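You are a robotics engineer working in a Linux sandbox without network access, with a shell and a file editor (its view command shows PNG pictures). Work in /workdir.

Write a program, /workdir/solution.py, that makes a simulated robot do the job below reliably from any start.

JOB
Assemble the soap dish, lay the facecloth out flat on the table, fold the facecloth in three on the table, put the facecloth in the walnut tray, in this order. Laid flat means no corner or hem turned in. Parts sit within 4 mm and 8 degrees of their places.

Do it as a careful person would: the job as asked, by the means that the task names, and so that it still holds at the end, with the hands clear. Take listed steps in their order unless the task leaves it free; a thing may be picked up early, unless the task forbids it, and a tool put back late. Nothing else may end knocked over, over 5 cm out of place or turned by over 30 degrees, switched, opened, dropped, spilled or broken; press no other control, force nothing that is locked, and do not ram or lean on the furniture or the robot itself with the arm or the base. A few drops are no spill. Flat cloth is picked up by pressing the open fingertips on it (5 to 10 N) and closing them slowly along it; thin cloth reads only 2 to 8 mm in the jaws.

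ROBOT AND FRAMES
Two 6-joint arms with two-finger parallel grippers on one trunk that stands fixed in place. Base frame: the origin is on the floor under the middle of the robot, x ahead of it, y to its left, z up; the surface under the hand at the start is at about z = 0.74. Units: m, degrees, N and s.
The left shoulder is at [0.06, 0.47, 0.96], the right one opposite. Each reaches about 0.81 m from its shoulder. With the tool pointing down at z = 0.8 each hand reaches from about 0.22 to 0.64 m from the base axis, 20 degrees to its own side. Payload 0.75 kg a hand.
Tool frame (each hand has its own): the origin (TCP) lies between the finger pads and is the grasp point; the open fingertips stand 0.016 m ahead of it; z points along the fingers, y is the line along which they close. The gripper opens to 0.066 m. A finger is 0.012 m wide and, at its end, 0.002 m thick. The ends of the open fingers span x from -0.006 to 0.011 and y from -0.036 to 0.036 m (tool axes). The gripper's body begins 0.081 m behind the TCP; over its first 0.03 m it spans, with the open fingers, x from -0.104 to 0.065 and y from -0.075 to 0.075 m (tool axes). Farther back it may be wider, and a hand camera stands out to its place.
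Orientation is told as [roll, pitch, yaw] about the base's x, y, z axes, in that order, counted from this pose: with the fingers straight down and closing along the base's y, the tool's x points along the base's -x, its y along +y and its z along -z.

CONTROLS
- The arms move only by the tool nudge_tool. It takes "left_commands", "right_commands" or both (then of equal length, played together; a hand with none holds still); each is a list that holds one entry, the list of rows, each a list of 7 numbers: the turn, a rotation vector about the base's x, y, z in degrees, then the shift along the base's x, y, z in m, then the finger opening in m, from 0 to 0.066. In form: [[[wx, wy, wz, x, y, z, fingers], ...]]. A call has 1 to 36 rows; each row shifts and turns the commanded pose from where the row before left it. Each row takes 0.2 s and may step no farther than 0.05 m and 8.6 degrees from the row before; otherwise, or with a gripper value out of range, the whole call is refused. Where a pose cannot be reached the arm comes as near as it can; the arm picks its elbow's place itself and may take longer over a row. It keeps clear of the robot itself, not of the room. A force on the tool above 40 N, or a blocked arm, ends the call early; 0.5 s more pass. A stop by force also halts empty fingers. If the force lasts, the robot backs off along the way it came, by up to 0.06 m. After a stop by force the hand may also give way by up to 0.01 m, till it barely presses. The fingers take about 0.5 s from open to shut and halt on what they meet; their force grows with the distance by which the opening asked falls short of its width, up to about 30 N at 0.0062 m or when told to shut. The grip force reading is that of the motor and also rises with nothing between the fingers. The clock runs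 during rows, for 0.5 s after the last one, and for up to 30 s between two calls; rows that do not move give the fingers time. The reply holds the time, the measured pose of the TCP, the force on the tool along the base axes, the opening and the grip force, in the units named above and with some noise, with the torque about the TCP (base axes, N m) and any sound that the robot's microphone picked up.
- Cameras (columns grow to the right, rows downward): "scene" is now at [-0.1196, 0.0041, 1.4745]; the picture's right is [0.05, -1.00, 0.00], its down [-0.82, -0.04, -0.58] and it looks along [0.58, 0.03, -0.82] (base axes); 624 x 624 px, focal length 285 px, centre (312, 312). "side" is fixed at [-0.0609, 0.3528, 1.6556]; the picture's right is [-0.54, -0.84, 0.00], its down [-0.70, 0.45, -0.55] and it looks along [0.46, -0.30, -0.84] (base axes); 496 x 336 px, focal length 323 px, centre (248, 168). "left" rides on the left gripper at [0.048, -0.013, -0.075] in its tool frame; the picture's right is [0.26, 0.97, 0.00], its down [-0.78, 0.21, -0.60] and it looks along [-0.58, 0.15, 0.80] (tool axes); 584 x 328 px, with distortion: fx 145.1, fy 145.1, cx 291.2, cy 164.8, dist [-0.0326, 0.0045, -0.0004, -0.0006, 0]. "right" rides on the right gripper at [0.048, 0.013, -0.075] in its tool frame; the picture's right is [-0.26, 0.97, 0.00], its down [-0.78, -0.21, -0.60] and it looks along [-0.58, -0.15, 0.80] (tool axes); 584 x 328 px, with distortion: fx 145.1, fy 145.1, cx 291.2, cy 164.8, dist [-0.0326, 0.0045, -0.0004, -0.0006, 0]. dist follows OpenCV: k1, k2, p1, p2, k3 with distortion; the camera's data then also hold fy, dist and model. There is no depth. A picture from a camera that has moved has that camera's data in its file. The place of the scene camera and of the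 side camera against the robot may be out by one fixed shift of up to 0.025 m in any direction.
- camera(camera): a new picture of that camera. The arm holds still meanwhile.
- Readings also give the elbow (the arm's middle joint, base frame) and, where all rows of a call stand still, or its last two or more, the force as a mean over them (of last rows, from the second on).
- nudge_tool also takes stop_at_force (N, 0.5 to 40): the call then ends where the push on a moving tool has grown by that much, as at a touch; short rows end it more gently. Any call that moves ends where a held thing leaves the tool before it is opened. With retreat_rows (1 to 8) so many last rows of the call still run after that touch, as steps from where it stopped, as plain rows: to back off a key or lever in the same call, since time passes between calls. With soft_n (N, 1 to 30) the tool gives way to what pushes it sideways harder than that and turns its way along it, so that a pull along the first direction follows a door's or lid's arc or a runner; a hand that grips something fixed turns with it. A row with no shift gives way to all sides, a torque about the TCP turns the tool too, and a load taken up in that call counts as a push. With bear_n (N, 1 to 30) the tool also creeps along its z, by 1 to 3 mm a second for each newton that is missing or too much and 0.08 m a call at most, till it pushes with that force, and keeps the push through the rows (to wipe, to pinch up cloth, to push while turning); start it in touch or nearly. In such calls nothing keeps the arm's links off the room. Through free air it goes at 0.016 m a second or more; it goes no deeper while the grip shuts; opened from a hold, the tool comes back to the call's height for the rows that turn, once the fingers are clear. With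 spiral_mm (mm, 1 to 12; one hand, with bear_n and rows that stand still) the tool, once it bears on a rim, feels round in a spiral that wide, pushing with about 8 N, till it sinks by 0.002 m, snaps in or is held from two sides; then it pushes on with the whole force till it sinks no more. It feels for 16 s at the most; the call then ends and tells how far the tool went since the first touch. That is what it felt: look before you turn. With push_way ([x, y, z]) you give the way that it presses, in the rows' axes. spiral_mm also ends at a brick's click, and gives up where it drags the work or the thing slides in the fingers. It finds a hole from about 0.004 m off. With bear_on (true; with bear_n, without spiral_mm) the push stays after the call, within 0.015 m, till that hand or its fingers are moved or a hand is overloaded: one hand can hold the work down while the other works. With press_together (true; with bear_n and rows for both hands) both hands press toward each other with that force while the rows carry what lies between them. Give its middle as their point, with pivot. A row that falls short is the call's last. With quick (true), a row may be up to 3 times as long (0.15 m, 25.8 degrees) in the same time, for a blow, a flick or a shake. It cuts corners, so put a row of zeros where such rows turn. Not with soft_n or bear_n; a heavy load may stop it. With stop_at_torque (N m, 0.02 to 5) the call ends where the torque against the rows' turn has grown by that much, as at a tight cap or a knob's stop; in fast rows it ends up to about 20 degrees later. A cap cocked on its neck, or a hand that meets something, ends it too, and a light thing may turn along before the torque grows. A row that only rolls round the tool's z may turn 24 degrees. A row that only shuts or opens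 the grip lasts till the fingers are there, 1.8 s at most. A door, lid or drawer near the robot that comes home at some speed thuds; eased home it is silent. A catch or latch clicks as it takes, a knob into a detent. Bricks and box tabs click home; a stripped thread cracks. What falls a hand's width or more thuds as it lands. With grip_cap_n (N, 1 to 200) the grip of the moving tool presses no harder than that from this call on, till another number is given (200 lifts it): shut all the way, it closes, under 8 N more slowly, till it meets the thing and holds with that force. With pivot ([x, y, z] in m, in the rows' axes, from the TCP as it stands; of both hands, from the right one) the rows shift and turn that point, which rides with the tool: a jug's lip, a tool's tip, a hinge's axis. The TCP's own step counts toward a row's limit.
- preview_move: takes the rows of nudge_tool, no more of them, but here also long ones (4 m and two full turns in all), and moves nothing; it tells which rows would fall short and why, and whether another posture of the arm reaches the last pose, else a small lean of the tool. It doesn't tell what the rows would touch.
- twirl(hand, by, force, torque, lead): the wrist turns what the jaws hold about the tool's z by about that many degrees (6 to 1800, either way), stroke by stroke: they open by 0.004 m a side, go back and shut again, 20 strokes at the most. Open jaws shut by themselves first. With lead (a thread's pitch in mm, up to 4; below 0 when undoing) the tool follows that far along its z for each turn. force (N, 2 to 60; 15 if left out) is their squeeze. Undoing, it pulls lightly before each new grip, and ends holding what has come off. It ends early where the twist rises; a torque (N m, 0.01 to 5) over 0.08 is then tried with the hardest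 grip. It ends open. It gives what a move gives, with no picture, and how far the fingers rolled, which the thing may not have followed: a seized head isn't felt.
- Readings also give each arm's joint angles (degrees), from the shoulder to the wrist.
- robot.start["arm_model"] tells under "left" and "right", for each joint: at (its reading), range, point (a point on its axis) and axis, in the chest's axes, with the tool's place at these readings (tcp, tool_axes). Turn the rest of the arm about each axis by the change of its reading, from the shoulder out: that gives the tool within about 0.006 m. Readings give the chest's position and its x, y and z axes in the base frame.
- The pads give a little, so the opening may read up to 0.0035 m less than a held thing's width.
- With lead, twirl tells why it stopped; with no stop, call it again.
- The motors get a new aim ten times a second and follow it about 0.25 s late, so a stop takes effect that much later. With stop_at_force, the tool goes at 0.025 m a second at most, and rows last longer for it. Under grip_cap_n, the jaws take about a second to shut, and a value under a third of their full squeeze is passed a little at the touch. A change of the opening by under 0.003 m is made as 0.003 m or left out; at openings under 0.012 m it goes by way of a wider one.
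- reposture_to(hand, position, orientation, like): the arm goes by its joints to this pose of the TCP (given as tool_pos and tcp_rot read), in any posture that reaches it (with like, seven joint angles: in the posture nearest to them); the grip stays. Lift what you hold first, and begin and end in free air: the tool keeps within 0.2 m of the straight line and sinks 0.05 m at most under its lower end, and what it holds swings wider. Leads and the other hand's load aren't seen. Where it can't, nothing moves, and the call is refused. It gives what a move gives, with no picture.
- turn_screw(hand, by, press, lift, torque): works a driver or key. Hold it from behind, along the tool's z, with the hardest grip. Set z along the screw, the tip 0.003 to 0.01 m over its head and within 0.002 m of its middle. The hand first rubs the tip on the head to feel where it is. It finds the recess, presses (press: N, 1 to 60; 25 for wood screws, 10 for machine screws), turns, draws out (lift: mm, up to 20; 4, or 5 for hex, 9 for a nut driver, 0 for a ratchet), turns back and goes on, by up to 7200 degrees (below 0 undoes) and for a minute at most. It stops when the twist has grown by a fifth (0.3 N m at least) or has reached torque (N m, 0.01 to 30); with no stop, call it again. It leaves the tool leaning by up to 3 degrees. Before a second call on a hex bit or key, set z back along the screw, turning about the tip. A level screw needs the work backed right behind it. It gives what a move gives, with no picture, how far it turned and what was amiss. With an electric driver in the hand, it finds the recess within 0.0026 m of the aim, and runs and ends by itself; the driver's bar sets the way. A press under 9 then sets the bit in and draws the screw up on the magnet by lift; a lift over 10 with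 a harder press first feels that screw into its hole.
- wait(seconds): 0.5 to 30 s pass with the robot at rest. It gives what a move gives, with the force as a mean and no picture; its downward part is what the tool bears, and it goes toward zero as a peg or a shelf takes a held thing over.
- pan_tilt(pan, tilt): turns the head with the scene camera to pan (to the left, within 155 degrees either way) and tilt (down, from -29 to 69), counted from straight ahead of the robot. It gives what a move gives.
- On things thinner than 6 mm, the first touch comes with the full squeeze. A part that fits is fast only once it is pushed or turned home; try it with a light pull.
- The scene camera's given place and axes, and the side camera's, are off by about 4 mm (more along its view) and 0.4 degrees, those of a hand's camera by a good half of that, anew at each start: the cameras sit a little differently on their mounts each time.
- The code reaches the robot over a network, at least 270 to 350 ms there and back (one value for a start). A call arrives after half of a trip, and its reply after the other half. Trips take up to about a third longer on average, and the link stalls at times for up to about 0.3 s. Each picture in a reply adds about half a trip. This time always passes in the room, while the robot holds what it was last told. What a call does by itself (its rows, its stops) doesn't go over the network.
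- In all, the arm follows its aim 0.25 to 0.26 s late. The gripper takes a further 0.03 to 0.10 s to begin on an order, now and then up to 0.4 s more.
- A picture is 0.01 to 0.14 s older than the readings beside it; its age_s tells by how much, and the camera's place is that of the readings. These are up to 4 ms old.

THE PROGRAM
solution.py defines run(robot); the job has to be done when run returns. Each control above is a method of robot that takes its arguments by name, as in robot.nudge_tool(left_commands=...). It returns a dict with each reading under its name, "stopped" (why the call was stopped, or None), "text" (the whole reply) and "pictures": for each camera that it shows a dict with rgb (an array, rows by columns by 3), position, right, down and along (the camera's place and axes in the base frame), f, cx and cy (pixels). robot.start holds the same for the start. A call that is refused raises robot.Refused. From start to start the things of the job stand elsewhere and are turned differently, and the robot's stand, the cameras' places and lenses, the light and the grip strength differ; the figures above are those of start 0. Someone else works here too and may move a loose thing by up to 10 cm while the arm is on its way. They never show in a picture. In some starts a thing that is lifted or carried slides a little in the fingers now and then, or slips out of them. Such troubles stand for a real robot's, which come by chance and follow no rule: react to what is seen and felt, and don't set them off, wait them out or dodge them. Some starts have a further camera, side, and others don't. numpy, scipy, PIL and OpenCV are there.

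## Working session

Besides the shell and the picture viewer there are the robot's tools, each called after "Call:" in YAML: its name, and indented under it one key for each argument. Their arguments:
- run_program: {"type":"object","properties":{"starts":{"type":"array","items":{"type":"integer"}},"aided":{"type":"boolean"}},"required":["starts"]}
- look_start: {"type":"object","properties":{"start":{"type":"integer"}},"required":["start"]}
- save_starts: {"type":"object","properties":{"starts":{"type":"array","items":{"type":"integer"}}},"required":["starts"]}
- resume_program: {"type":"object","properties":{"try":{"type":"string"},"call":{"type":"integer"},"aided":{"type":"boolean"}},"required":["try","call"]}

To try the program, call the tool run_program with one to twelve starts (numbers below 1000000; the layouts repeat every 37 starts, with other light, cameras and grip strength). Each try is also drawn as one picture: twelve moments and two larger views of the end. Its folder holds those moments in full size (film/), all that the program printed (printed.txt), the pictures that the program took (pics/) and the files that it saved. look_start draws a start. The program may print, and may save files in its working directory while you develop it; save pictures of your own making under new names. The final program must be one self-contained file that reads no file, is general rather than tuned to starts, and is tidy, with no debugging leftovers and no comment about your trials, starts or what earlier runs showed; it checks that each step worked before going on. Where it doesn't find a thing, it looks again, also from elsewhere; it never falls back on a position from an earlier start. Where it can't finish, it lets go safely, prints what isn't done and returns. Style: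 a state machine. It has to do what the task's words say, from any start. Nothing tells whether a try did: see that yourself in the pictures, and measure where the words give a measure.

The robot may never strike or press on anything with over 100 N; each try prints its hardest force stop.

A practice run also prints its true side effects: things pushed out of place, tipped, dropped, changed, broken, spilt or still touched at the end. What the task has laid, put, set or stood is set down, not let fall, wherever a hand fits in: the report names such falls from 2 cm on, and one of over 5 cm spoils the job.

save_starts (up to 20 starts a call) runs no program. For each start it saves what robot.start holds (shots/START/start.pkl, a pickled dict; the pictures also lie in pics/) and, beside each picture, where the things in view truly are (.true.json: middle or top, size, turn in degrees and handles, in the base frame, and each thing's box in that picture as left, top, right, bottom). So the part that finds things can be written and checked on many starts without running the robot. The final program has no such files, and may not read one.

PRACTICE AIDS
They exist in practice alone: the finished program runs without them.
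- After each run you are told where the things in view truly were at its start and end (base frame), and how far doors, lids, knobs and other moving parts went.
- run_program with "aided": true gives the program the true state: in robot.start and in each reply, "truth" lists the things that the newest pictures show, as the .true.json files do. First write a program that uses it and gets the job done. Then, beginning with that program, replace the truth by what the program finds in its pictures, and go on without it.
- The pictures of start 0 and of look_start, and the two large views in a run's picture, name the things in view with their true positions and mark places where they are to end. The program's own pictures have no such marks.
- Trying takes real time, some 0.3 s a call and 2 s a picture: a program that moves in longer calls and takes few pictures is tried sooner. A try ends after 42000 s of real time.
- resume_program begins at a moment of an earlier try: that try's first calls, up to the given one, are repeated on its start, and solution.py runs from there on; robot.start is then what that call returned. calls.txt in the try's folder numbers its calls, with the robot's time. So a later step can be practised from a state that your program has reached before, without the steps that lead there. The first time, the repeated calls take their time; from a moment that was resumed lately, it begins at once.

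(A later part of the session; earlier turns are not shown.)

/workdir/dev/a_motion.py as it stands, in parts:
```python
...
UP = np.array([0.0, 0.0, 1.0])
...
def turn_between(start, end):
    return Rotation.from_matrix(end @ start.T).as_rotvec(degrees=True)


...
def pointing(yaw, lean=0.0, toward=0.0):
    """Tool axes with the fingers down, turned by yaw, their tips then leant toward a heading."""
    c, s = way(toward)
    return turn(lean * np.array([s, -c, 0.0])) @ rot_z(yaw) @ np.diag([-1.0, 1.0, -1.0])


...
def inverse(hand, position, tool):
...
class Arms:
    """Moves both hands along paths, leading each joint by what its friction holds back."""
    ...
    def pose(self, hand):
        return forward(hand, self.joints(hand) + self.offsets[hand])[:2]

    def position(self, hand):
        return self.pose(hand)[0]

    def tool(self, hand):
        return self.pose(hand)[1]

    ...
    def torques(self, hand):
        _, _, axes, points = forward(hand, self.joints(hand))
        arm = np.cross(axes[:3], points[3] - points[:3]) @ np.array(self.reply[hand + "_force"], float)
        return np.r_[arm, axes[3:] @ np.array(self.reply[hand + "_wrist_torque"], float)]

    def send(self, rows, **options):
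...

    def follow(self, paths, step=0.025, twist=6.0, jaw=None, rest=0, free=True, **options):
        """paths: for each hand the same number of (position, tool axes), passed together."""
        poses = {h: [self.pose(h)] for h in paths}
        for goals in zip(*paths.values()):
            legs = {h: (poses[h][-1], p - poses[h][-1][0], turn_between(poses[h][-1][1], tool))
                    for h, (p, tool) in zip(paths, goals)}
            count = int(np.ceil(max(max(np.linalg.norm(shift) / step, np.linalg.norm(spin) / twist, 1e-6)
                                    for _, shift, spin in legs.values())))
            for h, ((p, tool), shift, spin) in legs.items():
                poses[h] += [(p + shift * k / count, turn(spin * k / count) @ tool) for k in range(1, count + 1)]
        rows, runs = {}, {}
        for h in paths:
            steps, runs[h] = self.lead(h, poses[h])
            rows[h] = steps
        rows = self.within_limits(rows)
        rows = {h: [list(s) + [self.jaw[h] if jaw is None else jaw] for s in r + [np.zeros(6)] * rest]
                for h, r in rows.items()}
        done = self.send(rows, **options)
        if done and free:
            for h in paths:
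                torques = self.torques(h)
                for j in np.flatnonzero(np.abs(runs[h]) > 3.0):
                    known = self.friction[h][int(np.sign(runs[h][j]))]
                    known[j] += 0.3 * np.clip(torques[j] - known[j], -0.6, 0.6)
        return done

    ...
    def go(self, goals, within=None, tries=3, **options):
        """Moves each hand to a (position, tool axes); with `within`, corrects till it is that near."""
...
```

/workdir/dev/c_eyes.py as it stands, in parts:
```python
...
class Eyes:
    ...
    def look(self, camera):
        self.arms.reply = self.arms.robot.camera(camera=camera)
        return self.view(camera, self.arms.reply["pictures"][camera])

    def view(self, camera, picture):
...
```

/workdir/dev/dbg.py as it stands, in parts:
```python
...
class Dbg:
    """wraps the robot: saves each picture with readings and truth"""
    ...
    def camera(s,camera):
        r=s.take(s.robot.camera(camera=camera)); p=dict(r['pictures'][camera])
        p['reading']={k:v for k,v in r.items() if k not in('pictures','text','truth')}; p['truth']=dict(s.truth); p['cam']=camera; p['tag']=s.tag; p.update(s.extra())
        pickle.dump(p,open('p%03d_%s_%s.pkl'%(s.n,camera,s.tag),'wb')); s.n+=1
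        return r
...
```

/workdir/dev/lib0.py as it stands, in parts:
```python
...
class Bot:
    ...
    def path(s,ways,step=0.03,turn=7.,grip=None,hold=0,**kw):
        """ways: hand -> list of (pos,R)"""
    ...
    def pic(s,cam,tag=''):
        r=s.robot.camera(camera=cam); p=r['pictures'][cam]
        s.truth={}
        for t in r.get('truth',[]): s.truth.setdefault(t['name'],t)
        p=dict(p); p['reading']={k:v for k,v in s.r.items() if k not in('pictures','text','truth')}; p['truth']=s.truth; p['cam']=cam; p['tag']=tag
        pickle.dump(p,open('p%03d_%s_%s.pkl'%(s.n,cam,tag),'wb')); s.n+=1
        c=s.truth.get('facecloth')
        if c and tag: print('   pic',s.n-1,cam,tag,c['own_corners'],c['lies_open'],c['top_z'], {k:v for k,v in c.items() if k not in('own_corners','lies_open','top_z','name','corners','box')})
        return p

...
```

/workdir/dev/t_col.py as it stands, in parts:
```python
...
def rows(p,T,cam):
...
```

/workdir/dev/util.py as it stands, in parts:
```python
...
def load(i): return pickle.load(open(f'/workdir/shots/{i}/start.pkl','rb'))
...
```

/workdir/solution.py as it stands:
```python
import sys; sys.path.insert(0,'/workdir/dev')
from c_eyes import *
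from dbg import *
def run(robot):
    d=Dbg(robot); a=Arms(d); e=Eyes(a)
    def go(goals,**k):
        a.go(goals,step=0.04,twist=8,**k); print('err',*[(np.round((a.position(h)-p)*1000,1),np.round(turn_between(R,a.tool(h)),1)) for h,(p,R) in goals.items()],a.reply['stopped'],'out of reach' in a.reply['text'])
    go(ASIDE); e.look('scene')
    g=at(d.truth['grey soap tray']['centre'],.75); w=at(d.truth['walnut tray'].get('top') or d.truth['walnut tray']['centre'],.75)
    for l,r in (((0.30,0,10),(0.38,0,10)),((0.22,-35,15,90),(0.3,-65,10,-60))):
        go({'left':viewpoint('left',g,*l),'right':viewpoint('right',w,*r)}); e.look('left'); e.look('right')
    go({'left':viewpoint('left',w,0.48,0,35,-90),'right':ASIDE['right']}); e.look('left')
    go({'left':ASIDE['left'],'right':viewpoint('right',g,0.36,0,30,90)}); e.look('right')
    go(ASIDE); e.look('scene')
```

Call:
run_program:
  starts: [0,4,6,8,11,18,27,33]
  aided: true

```text
start 0: the program crashed; ended at 5 s after 2 calls; force stops 0; side effects: none; picture: runs/007_start0/film.png
truly, at the start (base frame, m): china soap dish middle [0.283, 0.198, 0.755], turned -1.0 degrees; bamboo soap rack middle [0.284, 0.298, 0.756], turned -1.0 degrees; pink rose soap middle [0.285, 0.386, 0.758], turned -1.0 degrees; facecloth middle [0.536, 0.316, 0.757], its own corners [[0.64, 0.279, 0.753], [0.553, 0.354, 0.742], [0.555, 0.388, 0.756], [0.485, 0.198, 0.743]], 35% lying open; table top [0.588, -0.128, 0.74], turned 90.0 degrees; walnut tray top [0.416, -0.32, 0.746], turned 74.0 degrees; grey soap tray middle [0.284, 0.286, 0.746], turned -91.0 degrees; walnut tray middle [0.416, -0.32, 0.753], turned -106.0 degrees
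truly, at the end (base frame, m): china soap dish middle [0.283, 0.198, 0.755], turned -1.0 degrees; bamboo soap rack middle [0.284, 0.298, 0.756], turned -1.0 degrees; pink rose soap middle [0.285, 0.386, 0.758], turned -1.0 degrees; facecloth middle [0.536, 0.316, 0.757], its own corners [[0.64, 0.279, 0.753], [0.553, 0.354, 0.742], [0.555, 0.388, 0.756], [0.485, 0.198, 0.743]], 35% lying open; table top [0.588, -0.128, 0.74], turned 90.0 degrees; walnut tray top [0.416, -0.32, 0.746], turned 74.0 degrees
err (array([ 1. , -0.7,  1.6]), array([-0.5, -0.4,  0.2])) (array([ 3.8,  1.1, 10.8]), array([ 1.7, -0.8, -0.1])) None False
Traceback (most recent call last):
  File "solution.py", line 11, in run
    go({'left':viewpoint('left',g,*l),'right':viewpoint('right',w,*r)}); e.look('left'); e.look('right')
    ~~^^^^^^^^^^^^^^^^^^^^^^^^^^^^^^^^^^^^^^^^^^^^^^^^^^^^^^^^^^^^^^^^^
  File "solution.py", line 7, in go
    a.go(goals,step=0.04,twist=8,**k); print('err',*[(np.round((a.position(h)-p)*1000,1),np.round(turn_between(R,a.tool(h)),1)) for h,(p,R) in goals.items()],a.reply['stopped'],'out of reach' in a.reply['text'])
    ~~~~^^^^^^^^^^^^^^^^^^^^^^^^^^^^^
  File "/workdir/dev/a_motion.py", line 206, in go
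    done = self.follow({h: [g] for h, g in goals.items()}, **options)
  File "/workdir/dev/a_motion.py", line 153, in follow
    poses = {h: [self.pose(h)] for h in paths}
                 ~~~~~~~~~^^^
  File "/workdir/dev/a_motion.py", line 123, in pose
    return forward(hand, self.joints(hand) + self.offsets[hand])[:2]
                         ~~~~~~~~~~~^^^^^^
  File "/workdir/dev/a_motion.py", line 119, in joints
    turned = Rotation.from_euler("xyz", self.reply[hand + "_tcp_rot"], degrees=True).as_matrix()
                                        ~~~~~~~~~~^^^^^^^^^^^^^^^^^^^
KeyError: 'left_tcp_rot'

start 4: the program crashed; ended at 5 s after 2 calls; force stops 0; side effects: none; picture: runs/007_start4/film.png
truly, at the start (base frame, m): china soap dish middle [0.298, 0.232, 0.755], turned -4.0 degrees; bamboo soap rack middle [0.305, 0.331, 0.756], turned -4.0 degrees; pink rose soap middle [0.311, 0.419, 0.758], turned -4.0 degrees; facecloth middle [0.539, 0.309, 0.757], its own corners [[0.655, 0.307, 0.746], [0.544, 0.357, 0.743], [0.537, 0.38, 0.762], [0.458, 0.172, 0.744]], 36% lying open; table top [0.588, -0.129, 0.74], turned 90.0 degrees; walnut tray top [0.412, -0.357, 0.746], turned 89.0 degrees; grey soap tray middle [0.304, 0.319, 0.746], turned -94.0 degrees; walnut tray middle [0.412, -0.357, 0.753], turned -91.0 degrees
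truly, at the end (base frame, m): china soap dish middle [0.298, 0.232, 0.755], turned -4.0 degrees; bamboo soap rack middle [0.305, 0.331, 0.756], turned -4.0 degrees; pink rose soap middle [0.311, 0.419, 0.758], turned -4.0 degrees; facecloth middle [0.539, 0.309, 0.757], its own corners [[0.655, 0.307, 0.746], [0.544, 0.357, 0.743], [0.537, 0.38, 0.762], [0.458, 0.172, 0.744]], 36% lying open; table top [0.588, -0.129, 0.74], turned 90.0 degrees; walnut tray top [0.412, -0.357, 0.746], turned 89.0 degrees
err (array([-0.1, -1.8,  0.2]), array([-0.6, -0.2, -0.1])) (array([-0.8,  2.5,  9.8]), array([ 1.4, -0.4,  0.2])) None False
Traceback (most recent call last):
  File "solution.py", line 11, in run
    go({'left':viewpoint('left',g,*l),'right':viewpoint('right',w,*r)}); e.look('left'); e.look('right')
    ~~^^^^^^^^^^^^^^^^^^^^^^^^^^^^^^^^^^^^^^^^^^^^^^^^^^^^^^^^^^^^^^^^^
  File "solution.py", line 7, in go
    a.go(goals,step=0.04,twist=8,**k); print('err',*[(np.round((a.position(h)-p)*1000,1),np.round(turn_between(R,a.tool(h)),1)) for h,(p,R) in goals.items()],a.reply['stopped'],'out of reach' in a.reply['text'])
    ~~~~^^^^^^^^^^^^^^^^^^^^^^^^^^^^^
  File "/workdir/dev/a_motion.py", line 206, in go
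    done = self.follow({h: [g] for h, g in goals.items()}, **options)
  File "/workdir/dev/a_motion.py", line 153, in follow
    poses = {h: [self.pose(h)] for h in paths}
                 ~~~~~~~~~^^^
  File "/workdir/dev/a_motion.py", line 123, in pose
    return forward(hand, self.joints(hand) + self.offsets[hand])[:2]
                         ~~~~~~~~~~~^^^^^^
  File "/workdir/dev/a_motion.py", line 119, in joints
    turned = Rotation.from_euler("xyz", self.reply[hand + "_tcp_rot"], degrees=True).as_matrix()
                                        ~~~~~~~~~~^^^^^^^^^^^^^^^^^^^
KeyError: 'left_tcp_rot'

start 6: the program crashed; ended at 4 s after 2 calls; force stops 0; side effects: none; picture: runs/007_start6/film.png
truly, at the start (base frame, m): china soap dish middle [0.294, 0.104, 0.755], turned -7.0 degrees; bamboo soap rack middle [0.307, 0.203, 0.756], turned -7.0 degrees; pink rose soap middle [0.296, 0.29, 0.758], turned 129.0 degrees; facecloth middle [0.548, 0.168, 0.758], its own corners [[0.664, 0.18, 0.746], [0.544, 0.222, 0.743], [0.546, 0.239, 0.763], [0.504, 0.015, 0.743]], 34% lying open; table top [0.588, -0.229, 0.74], turned 90.0 degrees; walnut tray top [0.411, -0.438, 0.746], turned 76.0 degrees; grey soap tray middle [0.305, 0.192, 0.746], turned -97.0 degrees; walnut tray middle [0.411, -0.438, 0.753], turned -104.0 degrees
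truly, at the end (base frame, m): china soap dish middle [0.294, 0.104, 0.755], turned -7.0 degrees; bamboo soap rack middle [0.307, 0.203, 0.756], turned -7.0 degrees; pink rose soap middle [0.296, 0.29, 0.758], turned 129.0 degrees; facecloth middle [0.548, 0.168, 0.758], its own corners [[0.664, 0.18, 0.746], [0.544, 0.222, 0.743], [0.546, 0.239, 0.763], [0.504, 0.015, 0.743]], 34% lying open; table top [0.588, -0.229, 0.74], turned 90.0 degrees; walnut tray top [0.411, -0.438, 0.746], turned 76.0 degrees; walnut tray middle [0.411, -0.438, 0.753], turned -104.0 degrees
err (array([ 1.5, -0.7,  3.2]), array([-0.8, -0.6, -0.1])) (array([ 2.1, -1.3,  6.6]), array([ 1. , -0.5,  0. ])) None False
Traceback (most recent call last):
  File "solution.py", line 11, in run
    go({'left':viewpoint('left',g,*l),'right':viewpoint('right',w,*r)}); e.look('left'); e.look('right')
    ~~^^^^^^^^^^^^^^^^^^^^^^^^^^^^^^^^^^^^^^^^^^^^^^^^^^^^^^^^^^^^^^^^^
  File "solution.py", line 7, in go
    a.go(goals,step=0.04,twist=8,**k); print('err',*[(np.round((a.position(h)-p)*1000,1),np.round(turn_between(R,a.tool(h)),1)) for h,(p,R) in goals.items()],a.reply['stopped'],'out of reach' in a.reply['text'])
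    ~~~~^^^^^^^^^^^^^^^^^^^^^^^^^^^^^
  File "/workdir/dev/a_motion.py", line 206, in go
    done = self.follow({h: [g] for h, g in goals.items()}, **options)
  File "/workdir/dev/a_motion.py", line 153, in follow
    poses = {h: [self.pose(h)] for h in paths}
                 ~~~~~~~~~^^^
  File "/workdir/dev/a_motion.py", line 123, in pose
    return forward(hand, self.joints(hand) + self.offsets[hand])[:2]
                         ~~~~~~~~~~~^^^^^^
  File "/workdir/dev/a_motion.py", line 119, in joints
    turned = Rotation.from_euler("xyz", self.reply[hand + "_tcp_rot"], degrees=True).as_matrix()
                                        ~~~~~~~~~~^^^^^^^^^^^^^^^^^^^
KeyError: 'left_tcp_rot'

start 8: the program crashed; ended at 5 s after 2 calls; force stops 0; side effects: none; picture: runs/007_start8/film.png
truly, at the start (base frame, m): china soap dish middle [0.255, 0.154, 0.755], turned -5.0 degrees; bamboo soap rack middle [0.263, 0.254, 0.756], turned -5.0 degrees; pink rose soap middle [0.27, 0.342, 0.758], turned -5.0 degrees; facecloth middle [0.506, 0.29, 0.757], its own corners [[0.621, 0.295, 0.744], [0.508, 0.332, 0.743], [0.512, 0.355, 0.762], [0.431, 0.147, 0.743]], 35% lying open; table top [0.538, -0.178, 0.74], turned 90.0 degrees; walnut tray top [0.395, -0.378, 0.746], turned 88.0 degrees; grey soap tray middle [0.262, 0.242, 0.746], turned -95.0 degrees; walnut tray middle [0.395, -0.378, 0.753], turned -92.0 degrees
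truly, at the end (base frame, m): china soap dish middle [0.255, 0.154, 0.755], turned -5.0 degrees; bamboo soap rack middle [0.263, 0.254, 0.756], turned -5.0 degrees; pink rose soap middle [0.27, 0.342, 0.758], turned -5.0 degrees; facecloth middle [0.506, 0.29, 0.757], its own corners [[0.621, 0.295, 0.744], [0.508, 0.332, 0.743], [0.512, 0.355, 0.762], [0.431, 0.147, 0.743]], 35% lying open; table top [0.538, -0.178, 0.74], turned 90.0 degrees; walnut tray top [0.395, -0.378, 0.746], turned 88.0 degrees
err (array([ 0.4, -2.4,  3.5]), array([-1. , -0.2,  0. ])) (array([ 0.3, -1.4,  5.2]), array([ 1. , -1. , -0.2])) None False
Traceback (most recent call last):
  File "solution.py", line 11, in run
    go({'left':viewpoint('left',g,*l),'right':viewpoint('right',w,*r)}); e.look('left'); e.look('right')
    ~~^^^^^^^^^^^^^^^^^^^^^^^^^^^^^^^^^^^^^^^^^^^^^^^^^^^^^^^^^^^^^^^^^
  File "solution.py", line 7, in go
    a.go(goals,step=0.04,twist=8,**k); print('err',*[(np.round((a.position(h)-p)*1000,1),np.round(turn_between(R,a.tool(h)),1)) for h,(p,R) in goals.items()],a.reply['stopped'],'out of reach' in a.reply['text'])
    ~~~~^^^^^^^^^^^^^^^^^^^^^^^^^^^^^
  File "/workdir/dev/a_motion.py", line 206, in go
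    done = self.follow({h: [g] for h, g in goals.items()}, **options)
  File "/workdir/dev/a_motion.py", line 153, in follow
    poses = {h: [self.pose(h)] for h in paths}
                 ~~~~~~~~~^^^
  File "/workdir/dev/a_motion.py", line 123, in pose
    return forward(hand, self.joints(hand) + self.offsets[hand])[:2]
                         ~~~~~~~~~~~^^^^^^
  File "/workdir/dev/a_motion.py", line 119, in joints
    turned = Rotation.from_euler("xyz", self.reply[hand + "_tcp_rot"], degrees=True).as_matrix()
                                        ~~~~~~~~~~^^^^^^^^^^^^^^^^^^^
KeyError: 'left_tcp_rot'

start 11: the program crashed; ended at 5 s after 2 calls; force stops 0; side effects: none; picture: runs/007_start11/film.png
truly, at the start (base frame, m): china soap dish middle [0.293, 0.243, 0.755], turned 2.0 degrees; bamboo soap rack middle [0.333, 0.325, 0.754], turned -2.0 degrees; pink rose soap middle [0.285, 0.431, 0.758], turned 2.0 degrees; facecloth middle [0.588, 0.295, 0.757], its own corners [[0.707, 0.278, 0.743], [0.597, 0.341, 0.743], [0.595, 0.371, 0.762], [0.503, 0.163, 0.743]], 36% lying open; table top [0.588, -0.128, 0.74], turned 90.0 degrees; walnut tray top [0.435, -0.373, 0.746], turned 83.0 degrees; grey soap tray middle [0.289, 0.331, 0.746], turned -88.0 degrees; walnut tray middle [0.435, -0.373, 0.753], turned -97.0 degrees
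truly, at the end (base frame, m): china soap dish middle [0.293, 0.243, 0.755], turned 2.0 degrees; bamboo soap rack middle [0.333, 0.325, 0.754], turned -2.0 degrees; pink rose soap middle [0.285, 0.431, 0.758], turned 2.0 degrees; facecloth middle [0.588, 0.295, 0.757], its own corners [[0.707, 0.278, 0.743], [0.597, 0.341, 0.743], [0.595, 0.371, 0.762], [0.503, 0.163, 0.743]], 36% lying open; table top [0.588, -0.128, 0.74], turned 90.0 degrees; walnut tray top [0.435, -0.373, 0.746], turned 83.0 degrees
err (array([ 0.6, -2.7,  1.6]), array([-0.9, -0.4, -0. ])) (array([-2.3,  3.1,  6.1]), array([ 1.2, -0.3,  0.4])) None False
Traceback (most recent call last):
  File "solution.py", line 11, in run
    go({'left':viewpoint('left',g,*l),'right':viewpoint('right',w,*r)}); e.look('left'); e.look('right')
    ~~^^^^^^^^^^^^^^^^^^^^^^^^^^^^^^^^^^^^^^^^^^^^^^^^^^^^^^^^^^^^^^^^^
  File "solution.py", line 7, in go
    a.go(goals,step=0.04,twist=8,**k); print('err',*[(np.round((a.position(h)-p)*1000,1),np.round(turn_between(R,a.tool(h)),1)) for h,(p,R) in goals.items()],a.reply['stopped'],'out of reach' in a.reply['text'])
    ~~~~^^^^^^^^^^^^^^^^^^^^^^^^^^^^^
  File "/workdir/dev/a_motion.py", line 206, in go
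    done = self.follow({h: [g] for h, g in goals.items()}, **options)
  File "/workdir/dev/a_motion.py", line 153, in follow
    poses = {h: [self.pose(h)] for h in paths}
                 ~~~~~~~~~^^^
  File "/workdir/dev/a_motion.py", line 123, in pose
    return forward(hand, self.joints(hand) + self.offsets[hand])[:2]
                         ~~~~~~~~~~~^^^^^^
  File "/workdir/dev/a_motion.py", line 119, in joints
    turned = Rotation.from_euler("xyz", self.reply[hand + "_tcp_rot"], degrees=True).as_matrix()
                                        ~~~~~~~~~~^^^^^^^^^^^^^^^^^^^
KeyError: 'left_tcp_rot'

start 18: the program crashed; ended at 4 s after 2 calls; force stops 0; side effects: none; picture: runs/007_start18/film.png
truly, at the start (base frame, m): china soap dish middle [0.264, 0.059, 0.755], turned 7.0 degrees; bamboo soap rack middle [0.252, 0.158, 0.756], turned 7.0 degrees; pink rose soap middle [0.241, 0.246, 0.758], turned 7.0 degrees; facecloth middle [0.494, 0.168, 0.757], its own corners [[0.607, 0.157, 0.744], [0.498, 0.213, 0.743], [0.438, 0.293, 0.772], [0.414, 0.03, 0.743]], 38% lying open; table top [0.538, -0.279, 0.74], turned 90.0 degrees; walnut tray top [0.396, -0.516, 0.746], turned 92.0 degrees; grey soap tray middle [0.253, 0.147, 0.746], turned -83.0 degrees
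truly, at the end (base frame, m): china soap dish middle [0.264, 0.059, 0.755], turned 7.0 degrees; bamboo soap rack middle [0.252, 0.158, 0.756], turned 7.0 degrees; pink rose soap middle [0.241, 0.246, 0.758], turned 7.0 degrees; facecloth middle [0.494, 0.168, 0.757], its own corners [[0.607, 0.157, 0.744], [0.498, 0.213, 0.743], [0.438, 0.293, 0.772], [0.414, 0.03, 0.743]], 38% lying open; table top [0.538, -0.279, 0.74], turned 90.0 degrees; walnut tray top [0.396, -0.516, 0.746], turned 92.0 degrees; walnut tray middle [0.396, -0.516, 0.753], turned -88.0 degrees
err (array([-0.2, -0.1,  5.2]), array([-1.4, -0.4, -0.3])) (array([-0.4,  2. ,  4.2]), array([ 1. , -0.7,  0.1])) None False
Traceback (most recent call last):
  File "solution.py", line 11, in run
    go({'left':viewpoint('left',g,*l),'right':viewpoint('right',w,*r)}); e.look('left'); e.look('right')
    ~~^^^^^^^^^^^^^^^^^^^^^^^^^^^^^^^^^^^^^^^^^^^^^^^^^^^^^^^^^^^^^^^^^
  File "solution.py", line 7, in go
    a.go(goals,step=0.04,twist=8,**k); print('err',*[(np.round((a.position(h)-p)*1000,1),np.round(turn_between(R,a.tool(h)),1)) for h,(p,R) in goals.items()],a.reply['stopped'],'out of reach' in a.reply['text'])
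    ~~~~^^^^^^^^^^^^^^^^^^^^^^^^^^^^^
  File "/workdir/dev/a_motion.py", line 206, in go
    done = self.follow({h: [g] for h, g in goals.items()}, **options)
  File "/workdir/dev/a_motion.py", line 153, in follow
    poses = {h: [self.pose(h)] for h in paths}
                 ~~~~~~~~~^^^
  File "/workdir/dev/a_motion.py", line 123, in pose
    return forward(hand, self.joints(hand) + self.offsets[hand])[:2]
                         ~~~~~~~~~~~^^^^^^
  File "/workdir/dev/a_motion.py", line 119, in joints
    turned = Rotation.from_euler("xyz", self.reply[hand + "_tcp_rot"], degrees=True).as_matrix()
                                        ~~~~~~~~~~^^^^^^^^^^^^^^^^^^^
KeyError: 'left_tcp_rot'

start 27: the program crashed; ended at 5 s after 2 calls; force stops 0; side effects: none; picture: runs/007_start27/film.png
truly, at the start (base frame, m): china soap dish middle [0.257, 0.184, 0.755], turned 4.0 degrees; bamboo soap rack middle [0.25, 0.284, 0.756], turned 4.0 degrees; pink rose soap middle [0.243, 0.371, 0.758], turned 4.0 degrees; facecloth middle [0.517, 0.257, 0.76], its own corners [[0.614, 0.28, 0.756], [0.512, 0.312, 0.743], [0.532, 0.344, 0.766], [0.456, 0.144, 0.743]], 28% lying open; table top [0.538, -0.178, 0.74], turned 90.0 degrees; walnut tray top [0.4, -0.416, 0.746], turned 66.0 degrees; grey soap tray middle [0.251, 0.272, 0.746], turned -86.0 degrees; walnut tray middle [0.4, -0.416, 0.753], turned -114.0 degrees
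truly, at the end (base frame, m): china soap dish middle [0.257, 0.184, 0.755], turned 4.0 degrees; bamboo soap rack middle [0.25, 0.284, 0.756], turned 4.0 degrees; pink rose soap middle [0.243, 0.371, 0.758], turned 4.0 degrees; facecloth middle [0.517, 0.257, 0.76], its own corners [[0.614, 0.28, 0.756], [0.512, 0.312, 0.743], [0.532, 0.344, 0.766], [0.456, 0.144, 0.743]], 28% lying open; table top [0.538, -0.178, 0.74], turned 90.0 degrees; walnut tray top [0.4, -0.416, 0.746], turned 66.0 degrees; walnut tray middle [0.4, -0.416, 0.753], turned -114.0 degrees
err (array([0.3, 0.2, 4.2]), array([-0.8, -0.3, -0.2])) (array([ 0.9,  2.1, 10.7]), array([ 1.5, -0.9,  0.1])) None False
Traceback (most recent call last):
  File "solution.py", line 11, in run
    go({'left':viewpoint('left',g,*l),'right':viewpoint('right',w,*r)}); e.look('left'); e.look('right')
    ~~^^^^^^^^^^^^^^^^^^^^^^^^^^^^^^^^^^^^^^^^^^^^^^^^^^^^^^^^^^^^^^^^^
  File "solution.py", line 7, in go
    a.go(goals,step=0.04,twist=8,**k); print('err',*[(np.round((a.position(h)-p)*1000,1),np.round(turn_between(R,a.tool(h)),1)) for h,(p,R) in goals.items()],a.reply['stopped'],'out of reach' in a.reply['text'])
    ~~~~^^^^^^^^^^^^^^^^^^^^^^^^^^^^^
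  File "/workdir/dev/a_motion.py", line 206, in go
    done = self.follow({h: [g] for h, g in goals.items()}, **options)
  File "/workdir/dev/a_motion.py", line 153, in follow
    poses = {h: [self.pose(h)] for h in paths}
                 ~~~~~~~~~^^^
  File "/workdir/dev/a_motion.py", line 123, in pose
    return forward(hand, self.joints(hand) + self.offsets[hand])[:2]
                         ~~~~~~~~~~~^^^^^^
  File "/workdir/dev/a_motion.py", line 119, in joints
    turned = Rotation.from_euler("xyz", self.reply[hand + "_tcp_rot"], degrees=True).as_matrix()
                                        ~~~~~~~~~~^^^^^^^^^^^^^^^^^^^
KeyError: 'left_tcp_rot'

start 33: the program crashed; ended at 4 s after 2 calls; force stops 0; side effects: none; picture: runs/007_start33/film.png
truly, at the start (base frame, m): china soap dish middle [0.301, 0.122, 0.755], turned -3.0 degrees; bamboo soap rack middle [0.306, 0.222, 0.756], turned -3.0 degrees; pink rose soap middle [0.311, 0.31, 0.758], turned -3.0 degrees; facecloth middle [0.575, 0.23, 0.757], its own corners [[0.686, 0.205, 0.743], [0.592, 0.275, 0.743], [0.529, 0.365, 0.761], [0.475, 0.108, 0.744]], 40% lying open; table top [0.588, -0.229, 0.74], turned 90.0 degrees; walnut tray top [0.387, -0.428, 0.746], turned 88.0 degrees; grey soap tray middle [0.306, 0.21, 0.746], turned -93.0 degrees; walnut tray middle [0.387, -0.428, 0.753], turned -92.0 degrees
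truly, at the end (base frame, m): china soap dish middle [0.301, 0.122, 0.755], turned -3.0 degrees; bamboo soap rack middle [0.306, 0.222, 0.756], turned -3.0 degrees; pink rose soap middle [0.311, 0.31, 0.758], turned -3.0 degrees; facecloth middle [0.575, 0.23, 0.757], its own corners [[0.686, 0.205, 0.743], [0.592, 0.275, 0.743], [0.529, 0.365, 0.761], [0.475, 0.108, 0.744]], 40% lying open; table top [0.588, -0.229, 0.74], turned 90.0 degrees; walnut tray top [0.387, -0.428, 0.746], turned 88.0 degrees; walnut tray middle [0.387, -0.428, 0.753], turned -92.0 degrees
err (array([ 0.8, -0.2,  2.2]), array([-0.8, -0.1, -0.2])) (array([-0.2,  2.5,  2.9]), array([ 1.1, -0.2,  0.2])) None False
Traceback (most recent call last):
  File "solution.py", line 11, in run
    go({'left':viewpoint('left',g,*l),'right':viewpoint('right',w,*r)}); e.look('left'); e.look('right')
    ~~^^^^^^^^^^^^^^^^^^^^^^^^^^^^^^^^^^^^^^^^^^^^^^^^^^^^^^^^^^^^^^^^^
  File "solution.py", line 7, in go
    a.go(goals,step=0.04,twist=8,**k); print('err',*[(np.round((a.position(h)-p)*1000,1),np.round(turn_between(R,a.tool(h)),1)) for h,(p,R) in goals.items()],a.reply['stopped'],'out of reach' in a.reply['text'])
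    ~~~~^^^^^^^^^^^^^^^^^^^^^^^^^^^^^
  File "/workdir/dev/a_motion.py", line 206, in go
    done = self.follow({h: [g] for h, g in goals.items()}, **options)
  File "/workdir/dev/a_motion.py", line 153, in follow
    poses = {h: [self.pose(h)] for h in paths}
                 ~~~~~~~~~^^^
  File "/workdir/dev/a_motion.py", line 123, in pose
    return forward(hand, self.joints(hand) + self.offsets[hand])[:2]
                         ~~~~~~~~~~~^^^^^^
  File "/workdir/dev/a_motion.py", line 119, in joints
    turned = Rotation.from_euler("xyz", self.reply[hand + "_tcp_rot"], degrees=True).as_matrix()
                                        ~~~~~~~~~~^^^^^^^^^^^^^^^^^^^
KeyError: 'left_tcp_rot'
```

```bash
cd /workdir; python3 - <<'E'
s=open('dev/c_eyes.py').read()
s=s.replace('''        self.arms.reply = self.arms.robot.camera(camera=camera)
        return self.view(camera, self.arms.reply["pictures"][camera])
''','''        return self.view(camera, self.arms.robot.camera(camera=camera)["pictures"][camera])
''')
open('dev/c_eyes.py','w').write(s)
s=open('dev/dbg.py').read()
s=s.replace("        s.r=r\n","        if 'left_tool_pos' in r: s.r=r\n").replace("for k,v in r.items() if k not in('pictures'","for k,v in s.r.items() if k not in('pictures'")
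open('dev/dbg.py','w').write(s)
s=open('solution.py').read()
s=s.replace("; print('err',*[(np.round((a.position(h)-p)*1000,1),np.round(turn_between(R,a.tool(h)),1)) for h,(p,R) in goals.items()],a.reply['stopped'],'out of reach' in a.reply['text'])","; print(*[round(np.linalg.norm(a.position(h)-p)*1000) for h,(p,R) in goals.items()],a.reply['stopped'],'out of reach' in a.reply['text'],end=' | ')")
open('solution.py','w').write(s)
E
python3 - <<'E'
import sys; sys.path.insert(0,'/workdir/dev')
from a_motion import *
import pickle,glob
np.set_printoptions(precision=2,suppress=True,linewidth=200)
for f in sorted(glob.glob('/workdir/runs/005_start4/p*left*'))[:10]:
    p=pickle.load(open(f,'rb')); r=p['reading']; tool=Rotation.from_euler('xyz',r['left_tcp_rot'],degrees=True).as_matrix()@pointing(0)
    print((np.array(p['position'])-r['left_tool_pos'])@tool*1000, np.array(p['along'])@tool*100,p['position'],p['along'])
E
```

```text
[ 46.05 -11.95 -74.92] [-57.6   15.48  80.26] [0.33 0.38 0.92] [ 0.42  0.34 -0.84]
[ 47.22 -12.67 -75.79] [-57.66  15.21  80.29] [0.26 0.35 0.95] [ 0.55  0.13 -0.83]
[ 47.08 -12.94 -75.73] [-57.64  15.44  80.25] [0.3  0.22 0.98] [ 0.29  0.41 -0.86]
[ 47.07 -13.25 -75.73] [-57.71  15.37  80.21] [0.31 0.2  1.  ] [ 0.38  0.32 -0.87]
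[ 47.12 -12.17 -75.32] [-57.69  15.3   80.24] [0.27 0.29 0.94] [ 0.49  0.22 -0.84]
[ 45.51 -13.16 -75.95] [-57.56  15.49  80.29] [0.33 0.28 0.97] [ 0.47  0.32 -0.83]
[ 47.21 -12.63 -75.7 ] [-57.73  15.08  80.26] [0.28 0.21 0.98] [ 0.6   0.02 -0.8 ]
[ 46.3  -12.19 -75.32] [-57.55  15.5   80.31] [0.36 0.35 0.93] [ 0.42  0.4  -0.81]
[ 46.6  -13.62 -75.86] [-57.62  15.35  80.28] [0.39 0.26 0.96] [ 0.3   0.34 -0.89]
[ 47.36 -12.18 -75.59] [-57.75  15.2   80.21] [0.29 0.37 0.92] [ 0.5  -0.06 -0.87]
```

Call:
run_program:
  starts: [0]
  aided: true

```text
start 0: the program ran to its end; ended at 27 s after 14 calls; force stops 0; side effects: none; picture: runs/008_start0/film.png
truly, at the start (base frame, m): china soap dish middle [0.283, 0.198, 0.755], turned -1.0 degrees; bamboo soap rack middle [0.284, 0.298, 0.756], turned -1.0 degrees; pink rose soap middle [0.285, 0.386, 0.758], turned -1.0 degrees; facecloth middle [0.536, 0.316, 0.757], its own corners [[0.64, 0.279, 0.753], [0.553, 0.354, 0.742], [0.555, 0.388, 0.756], [0.485, 0.198, 0.743]], 35% lying open; table top [0.588, -0.128, 0.74], turned 90.0 degrees; walnut tray top [0.416, -0.32, 0.746], turned 74.0 degrees; grey soap tray middle [0.284, 0.286, 0.746], turned -91.0 degrees; walnut tray middle [0.416, -0.32, 0.753], turned -106.0 degrees
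truly, at the end (base frame, m): china soap dish middle [0.283, 0.198, 0.755], turned -1.0 degrees; bamboo soap rack middle [0.284, 0.298, 0.756], turned -1.0 degrees; pink rose soap middle [0.285, 0.386, 0.758], turned -1.0 degrees; facecloth middle [0.536, 0.316, 0.757], its own corners [[0.64, 0.279, 0.753], [0.553, 0.354, 0.742], [0.555, 0.388, 0.756], [0.485, 0.198, 0.743]], 35% lying open; table top [0.588, -0.128, 0.74], turned 90.0 degrees; walnut tray top [0.416, -0.32, 0.746], turned 74.0 degrees
2 12 None False | 3 7 None False | 5 2 None False | 8 3 None False | 12 8 None False | 2 14 None False |
```

```bash
cd /workdir; cp solution.py dev/x_tour.py; cat > solution.py <<'E'
import sys; sys.path.insert(0,'/workdir/dev')
from c_eyes import *
from dbg import *
def run(robot):
    d=Dbg(robot); a=Arms(d); rng=np.random.default_rng(0)
    np.set_printoptions(precision=1)
    def cam():
        p=robot.camera(camera='left')['pictures']['left']; return np.array(p['position'])
    for i in range(7):
        p=np.array([.3,.25,.85])+rng.uniform(-1,1,3)*[.05,.1,.05]; R=pointing(rng.uniform(-20,20))
        a.go({'left':(p,R)},step=0.04 if i<4 else 0.02,twist=8)
        p0,R0=a.pose('left'); c0=cam(); a.reply=robot.wait(seconds=0.5); p1,R1=a.pose('left'); c1=cam(); a.reply=robot.wait(seconds=2); p2,R2=a.pose('left')
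        print((p0-p)*1000,(p1-p)*1000,(p2-p)*1000,(c0-p0)@R0*1000,(c1-p1)@R1*1000,(c1-c0)*1000)
        for k in range(3):
            a.go({'left':(p,R)}); print('     fix',(a.position('left')-p)*1000,turn_between(R,a.tool('left')),end='')
        print()
E
```

```text
(no output)
```

Call:
run_program:
  starts: [4]

```text
start 4: the program ran to its end; ended at 69 s after 56 calls; force stops 0; side effects: none; picture: runs/009_start4/film.png
truly, at the start (base frame, m): china soap dish middle [0.298, 0.232, 0.755], turned -4.0 degrees; bamboo soap rack middle [0.305, 0.331, 0.756], turned -4.0 degrees; pink rose soap middle [0.311, 0.419, 0.758], turned -4.0 degrees; facecloth middle [0.539, 0.309, 0.757], its own corners [[0.655, 0.307, 0.746], [0.544, 0.357, 0.743], [0.537, 0.38, 0.762], [0.458, 0.172, 0.744]], 36% lying open; table top [0.588, -0.129, 0.74], turned 90.0 degrees; walnut tray top [0.412, -0.357, 0.746], turned 89.0 degrees; grey soap tray middle [0.304, 0.319, 0.746], turned -94.0 degrees; walnut tray middle [0.412, -0.357, 0.753], turned -91.0 degrees
truly, at the end (base frame, m): china soap dish middle [0.298, 0.232, 0.755], turned -4.0 degrees; bamboo soap rack middle [0.305, 0.331, 0.756], turned -4.0 degrees; pink rose soap middle [0.311, 0.419, 0.758], turned -4.0 degrees; facecloth middle [0.539, 0.309, 0.757], its own corners [[0.655, 0.307, 0.746], [0.544, 0.357, 0.743], [0.537, 0.38, 0.762], [0.458, 0.172, 0.744]], 36% lying open; table top [0.588, -0.129, 0.74], turned 90.0 degrees; walnut tray top [0.412, -0.357, 0.746], turned 89.0 degrees; grey soap tray middle [0.304, 0.319, 0.746], turned -94.0 degrees; walnut tray middle [0.412, -0.357, 0.753], turned -91.0 degrees
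[-0.4  3.   0.1] [ 0.4  1.1 -0.5] [ 0.8  0.8 -0.7] [ 46.6 -13.  -74.7] [ 47.  -12.  -75.4] [ 0.5 -0.6  0. ]
     fix [ 0.3 -0.9  0.7] [-0.2 -0.  -0.1]     fix [ 0.3 -0.6  0.8] [ 0.1 -0.1  0. ]     fix [-0.4  0.   0.2] [0.2 0.  0. ]
[ 0.1 -2.8  2. ] [-0.1 -0.8  2.2] [-0.6 -0.4  2.2] [ 46.5 -11.7 -76. ] [ 46.7 -12.8 -75.5] [ 0.   0.6 -0.2]
     fix [-0.4  1.  -0.7] [-0.  -0.4  0.2]     fix [ 1.8 -0.7  1.2] [ 0.  -0.1 -0.2]     fix [-1.5  0.5 -1.9] [ 0.1  0.1 -0.2]
[ 1.1 -1.7  1. ] [ 0.4 -1.6  0.9] [-0.5 -1.3  0.8] [ 47.4 -12.2 -75.5] [ 47.2 -12.2 -75.5] [-0.4  0.2  0. ]
     fix [-0.5 -0.2 -0.3] [-0.3 -0.3 -0.3]     fix [ 1.5 -0.3  2.9] [-0.1 -0.4  0.3]     fix [-1.1  0.5 -2.9] [ 0.4  0.5 -0. ]
[-0.7  3.  -0.9] [-0.1  1.3 -0.9] [ 0.3  0.7 -0.5] [ 46.1 -13.7 -75.4] [ 46.8 -12.4 -75.6] [ 0.2 -0.4  0.2]
     fix [ 0.2 -0.9 -0.7] [-0.1  0.   0.1]     fix [-0.8  0.2 -0.4] [0.1 0.2 0.1]     fix [-0.6 -0.2 -0.2] [ 0.   0.2 -0.5]
[-0.9 -0.5  2.2] [-1.2  0.7  2.3] [-1.4  0.9  2.4] [ 47.3 -11.8 -75.6] [ 47.1 -12.7 -75.6] [-0.1  0.2  0.1]
     fix [ 1.9 -2.1  2.9] [-0.4 -0.7 -0. ]     fix [ 1.2 -1.4  1.2] [-0.1 -0.1 -0. ]     fix [ 0.1 -0.4 -0.1] [ 0.1  0.1 -0. ]
[3.4 0.5 1.8] [ 3.3 -0.7  3.2] [ 3.6 -1.4  3.8] [ 47.3 -13.6 -76.3] [ 46.8 -12.8 -75.5] [ 0.1 -0.4  0.5]
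     fix [-1.8  1.8 -0.7] [-0.   0.1  0.2]     fix [-0.  -1.7  1.9] [ 0.1  0.2 -0.2]     fix [-0.3  0.4 -1.9] [-0.   0.1 -0.1]
[ 0.9 -2.9  2.6] [ 1.5 -2.5  3.3] [ 2.2 -3.   4.6] [ 46.4 -12.  -76. ] [ 46.9 -12.8 -75.9] [ 0.4 -0.4  0.6]
     fix [-0.9  0.9  0.4] [ 0.  0. -0.]     fix [ 1.7 -2.4  0.5] [-0.3 -0.  -0. ]     fix [-0.5  2.2 -1. ] [ 0.3 -0.1 -0. ]
```

```bash
cd /workdir; python3 - <<'E'
s=open('dev/a_motion.py').read()
s=s.replace("def follow(self, paths, step=0.025, twist=6.0, jaw=None, rest=0, free=True, **options):","def follow(self, paths, step=0.025, twist=6.0, jaw=None, settle=False, free=True, **options):")
s=s.replace("""        rows = {h: [list(s) + [self.jaw[h] if jaw is None else jaw] for s in r + [np.zeros(6)] * rest]
                for h, r in rows.items()}
        done = self.send(rows, **options)
""","""        rows = {h: [list(s) + [self.jaw[h] if jaw is None else jaw] for s in r] for h, r in rows.items()}
        done = self.send(rows, **options)
        if settle:
            self.wait(0.5)
""")
s=s.replace("np.flatnonzero(np.abs(runs[h]) > 3.0)","np.flatnonzero(np.abs(runs[h]) > (0.8 if settle else 3.0))").replace("known[j] += 0.3 * np.clip","known[j] += (0.8 if settle else 0.3) * np.clip")
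s=s.replace('''    def follow(self, paths''','''    def wait(self, seconds):
        self.reply = self.robot.wait(seconds=seconds)

    def follow(self, paths''')
open('dev/a_motion.py','w').write(s)
E
cat > solution.py <<'E'
import sys; sys.path.insert(0,'/workdir/dev')
from c_eyes import *
from dbg import *
def run(robot):
    d=Dbg(robot); a=Arms(d); rng=np.random.default_rng(0)
    np.set_printoptions(precision=1)
    for i in range(7):
        p=np.array([.3,.2,.80])+rng.uniform(-1,1,3)*[.05,.13,0]; R=pointing(rng.uniform(-20,20))
        for dz in (.08,.045,.025,.012,0.004,0):
            g=p+dz*UP; a.go({'left':(g,R)},step=0.03 if dz>.05 else 0.01,settle=True); print((a.position('left')-g)*1000,end=' ')
        print(turn_between(R,a.tool('left')),a.torques('left'))
E
```

```text
(no output)
```

Call:
run_program:
  starts: [4,7]

```text
start 4: the program ran to its end; ended at 111 s after 84 calls; force stops 0; side effects: none; picture: runs/010_start4/film.png
truly, at the start (base frame, m): china soap dish middle [0.298, 0.232, 0.755], turned -4.0 degrees; bamboo soap rack middle [0.305, 0.331, 0.756], turned -4.0 degrees; pink rose soap middle [0.311, 0.419, 0.758], turned -4.0 degrees; facecloth middle [0.539, 0.309, 0.757], its own corners [[0.655, 0.307, 0.746], [0.544, 0.357, 0.743], [0.537, 0.38, 0.762], [0.458, 0.172, 0.744]], 36% lying open; table top [0.588, -0.129, 0.74], turned 90.0 degrees; walnut tray top [0.412, -0.357, 0.746], turned 89.0 degrees; grey soap tray middle [0.304, 0.319, 0.746], turned -94.0 degrees; walnut tray middle [0.412, -0.357, 0.753], turned -91.0 degrees
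truly, at the end (base frame, m): china soap dish middle [0.298, 0.232, 0.755], turned -4.0 degrees; bamboo soap rack middle [0.305, 0.331, 0.756], turned -4.0 degrees; pink rose soap middle [0.311, 0.419, 0.758], turned -4.0 degrees; facecloth middle [0.539, 0.309, 0.757], its own corners [[0.655, 0.307, 0.746], [0.544, 0.357, 0.743], [0.537, 0.38, 0.762], [0.458, 0.172, 0.744]], 36% lying open; table top [0.588, -0.129, 0.74], turned 90.0 degrees; walnut tray top [0.412, -0.357, 0.746], turned 89.0 degrees; grey soap tray middle [0.304, 0.319, 0.746], turned -94.0 degrees; walnut tray middle [0.412, -0.357, 0.753], turned -91.0 degrees
[ 1.   1.4 -2.6] [-1.7  1.1  0.1] [-1.6 -0.  -0.3] [ 0.1 -0.5  0.6] [-0.4  0.1  0.1] [ 0.1  0.2 -0.2] [0.  0.1 0.1] [ 0.  -2.  -1.3 -0.   0.2 -0. ]
[-0.4 -0.9  4.3] [ 0.1 -0.4  0.2] [-0.2  1.  -0.4] [-0.6  0.3 -0.1] [ 1.1 -0.8  0.3] [ 1.1 -0.4  0.9] [-0.1 -0.   0. ] [ 0.  -1.5 -1.4  0.   0.3  0. ]
[ 1.  -0.3  0.7] [-1.1  0.2 -2. ] [ 0.4 -0.4  0.3] [-0.1  0.4  0.6] [-0.3 -0.   0.6] [-0.6  1.2 -1.1] [ 0.5  0.1 -0.1] [ 0.5 -1.6 -0.3 -0.   0.3 -0. ]
[ -0.8  48.  -19.9] [-4.9 39.7 12.4] [-4.7 39.3 32.3] [-5.  38.7 44.9] [-4.4 38.1 52.7] [-4.2 37.8 56.7] [ 0.7  0.8 -0.6] [ 0.1 -2.   1.2  0.2 -0.3  0.1]
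[ 1.6 -2.5  1.8] [-0.7  1.2  1.1] [1.4 0.9 0.2] [-1.3  0.5 -0.3] [-1.1 -0.7 -0.5] [-0.3 -0.4 -0.2] [-0.1  0.  -0.1] [-0.2 -1.   0.   0.  -0.2  0. ]
[ 2.3  3.  -5.2] [-1.4  2.9 -6.2] [-0.6  0.3  0.3] [-1.3  1.3 -0.8] [ 0.3  0.5 -0.4] [ 1.5 -1.3  0.4] [ 0.  -0.2  0.2] [-0.  -1.7  1.5  0.1  0.2  0.1]
[-1.  -2.4  1.9] [-1.8  1.7 -2.5] [-1.4  0.5 -0.6] [-0.3  1.6  0. ] [ 1.  -1.5  1.1] [-0.3 -0.8 -0.4] [-0.3  0.2  0.5] [-0.2 -1.5 -1.4  0.1  0.3  0. ]

start 7: the program ran to its end; ended at 118 s after 84 calls; force stops 0; side effects: none; picture: runs/010_start7/film.png
truly, at the start (base frame, m): china soap dish middle [0.324, 0.19, 0.755], turned 0.0 degrees; bamboo soap rack middle [0.324, 0.29, 0.756], turned 0.0 degrees; pink rose soap middle [0.329, 0.388, 0.758], turned 10.0 degrees; facecloth middle [0.581, 0.227, 0.757], its own corners [[0.691, 0.201, 0.745], [0.6, 0.27, 0.743], [0.564, 0.357, 0.776], [0.473, 0.11, 0.743]], 37% lying open; table top [0.588, -0.178, 0.74], turned 90.0 degrees; walnut tray top [0.409, -0.364, 0.746], turned 92.0 degrees; grey soap tray middle [0.324, 0.278, 0.746], turned -90.0 degrees
truly, at the end (base frame, m): china soap dish middle [0.324, 0.19, 0.755], turned 0.0 degrees; bamboo soap rack middle [0.324, 0.29, 0.756], turned 0.0 degrees; pink rose soap middle [0.329, 0.388, 0.758], turned 10.0 degrees; facecloth middle [0.581, 0.227, 0.757], its own corners [[0.691, 0.201, 0.745], [0.6, 0.27, 0.743], [0.564, 0.357, 0.776], [0.473, 0.11, 0.743]], 37% lying open; table top [0.588, -0.178, 0.74], turned 90.0 degrees; walnut tray top [0.409, -0.364, 0.746], turned 92.0 degrees; grey soap tray middle [0.324, 0.278, 0.746], turned -90.0 degrees
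[-1.8 -1.8 -0.9] [-0.8  4.7  0.4] [ 1.3  0.4 -0.8] [0.4 1.  0.9] [-2.4  0.2 -2.2] [ 0.9 -0.   0.1] [-0.1 -0.3  0. ] [-0.  -1.9 -0.1  0.1  0.4  0.1]
[ 1.1 -0.9  7.3] [ 1.2 -1.1 -1.7] [-0.4 -0.2 -0.5] [-1.2  0.4 -0.3] [-0.9  0.8 -0.4] [ 0.1 -1.9  0.3] [-0.5 -0.2  0.3] [-0.  -1.5 -1.4  0.1  0.4  0.1]
[2.6 3.3 0.5] [-4.9  0.5 -1.9] [-0.1 -1.6 -0.6] [-1.8  0.6 -0.5] [-0.3  1.3 -0. ] [-0.2  0.3 -0.6] [ 0.1  0.1 -0.1] [ 0.2 -1.5 -1.7 -0.   0.3 -0. ]
[ 2.  -0.8 -3.5] [-2.2  2.4 -3.3] [-1.2 -0.   0.6] [-0.7 -0.   0.6] [-0.8  1.2 -0.3] [ 0.9 -0.2  0.8] [-0.1 -0.1  0.2] [ 0.1 -2.1 -0.1 -0.   0.3 -0. ]
[0.1 1.5 4.3] [ 0.1 -2.2 -1.8] [-1.3  0.6 -0.7] [0.2 0.6 1.8] [ 0.2  0.4 -0.7] [0.4 0.3 0.3] [ 0.2 -0.   0.1] [ 0.2 -1.7 -1.7 -0.1  0.4 -0. ]
[ 2.2 -2.   3.5] [-2.4  3.5 -4.7] [-0.3 -0.8 -0.5] [-0.9  3.3 -2.1] [ 2.1 -0.9  1.1] [-0.1  3.1 -1.6] [0.5 0.1 0.3] [ 0.1 -1.6 -1.6 -0.1  0.3 -0.1]
[-0.9 -2.5  3.9] [-2.9  0.9 -4.5] [-0.6  0.8 -0.6] [-0.7  1.1  0. ] [-0.   0.1 -1.1] [ 0.3 -1.1  0.8] [-0.2 -0.2  0.3] [-0.3 -1.9  0.3  0.   0.3  0. ]
```

```bash
cd /workdir; python3 - <<'E'
import sys; sys.path.insert(0,'/workdir/dev')
from a_motion import *
np.set_printoptions(precision=3,suppress=True)
rng=np.random.default_rng(0)
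for i in range(7):
    p=np.array([.3,.2,.80])+rng.uniform(-1,1,3)*[.05,.13,0]; y=rng.uniform(-20,20); print(p,y,inverse('left',p,pointing(y)))
E
sed -n 36,44p runs/010_start4/calls.txt | cut -c1-400; python3 -c "
import pickle; s=pickle.load(open('/workdir/shots/0/start.pkl','rb')); print([ (j['range']) for j in s['arm_model']['left']['joints']] if 'joints' in s['arm_model']['left'] else s['arm_model']['left'])"
```

```text
[0.314 0.14  0.8  ] -19.338894578858834 [-52.436  27.529 103.976   0.     48.495 -33.097]
[0.331 0.307 0.8  ] 9.179862439359937 [-30.946  14.264 127.728   0.     38.008 -40.126]
[0.304 0.313 0.8  ] -19.890459993194078 [-32.701  10.916 133.374   0.     35.711 -12.81 ]
[0.336 0.079 0.8  ] -12.97377517589764 [-54.826  36.902  86.337   0.     56.761 -41.852]
[0.336 0.211 0.8  ] -3.092511152093664 [-43.171  22.433 113.312   0.     44.255 -40.079]
[0.253 0.102 0.8  ] 5.8875804629700035 [-62.325  27.396 104.223   0.     48.381 -68.213]
[0.312 0.17  0.8  ] 19.233413551049203 [-50.044  24.157 110.177   0.     45.665 -69.278]
36 48.5 s wait
37 50.9 s nudge_tool
38 52.2 s wait
39 53.2 s nudge_tool
40 54.5 s wait
41 55.5 s nudge_tool
42 56.8 s wait
43 57.8 s nudge_tool
44 59.1 s wait
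{'at': [9.03, -2.28, 0.0, 90.16, -0.03, 92.78, 8.96], 'range': [[-175.0, 175.0], [-104.0, 70.0], [0.0, 0.0], [2.0, 178.0], [-175.0, 175.0], [-105.0, 126.0], [-175.0, 175.0]], 'point': [[0.06, 0.47, -0.048], [0.06, 0.47, 0.0], [0.06, 0.47, 0.0], [0.107, 0.4625, 0.3021], [0.3044, 0.4312, 0.3095], [0.403, 0.4155, 0.3132], [0.4019, 0.4157, 0.2085]], 'axis': [[0.0, 0.0, -1.0], [0.157, 0.9876, 0.0], [0.0, 0.0, 0.0], [0.157, 0.9876, 0.0], [-0.9869, 0.1569, -0.037], [0.157, 0.9876, 0.0006], [0.0113, -0.0024, 0.9999]], 'slides': [False, False, False, False, False, False, False], 'tcp': [0.4009, 0.4159, 0.1135], 'tool_axes': [[-0.9999, 0.0004, 0.0105], [0.0004, 1.0, 0.0024], [-0.0105, 0.0024, -0.9999]]}
```

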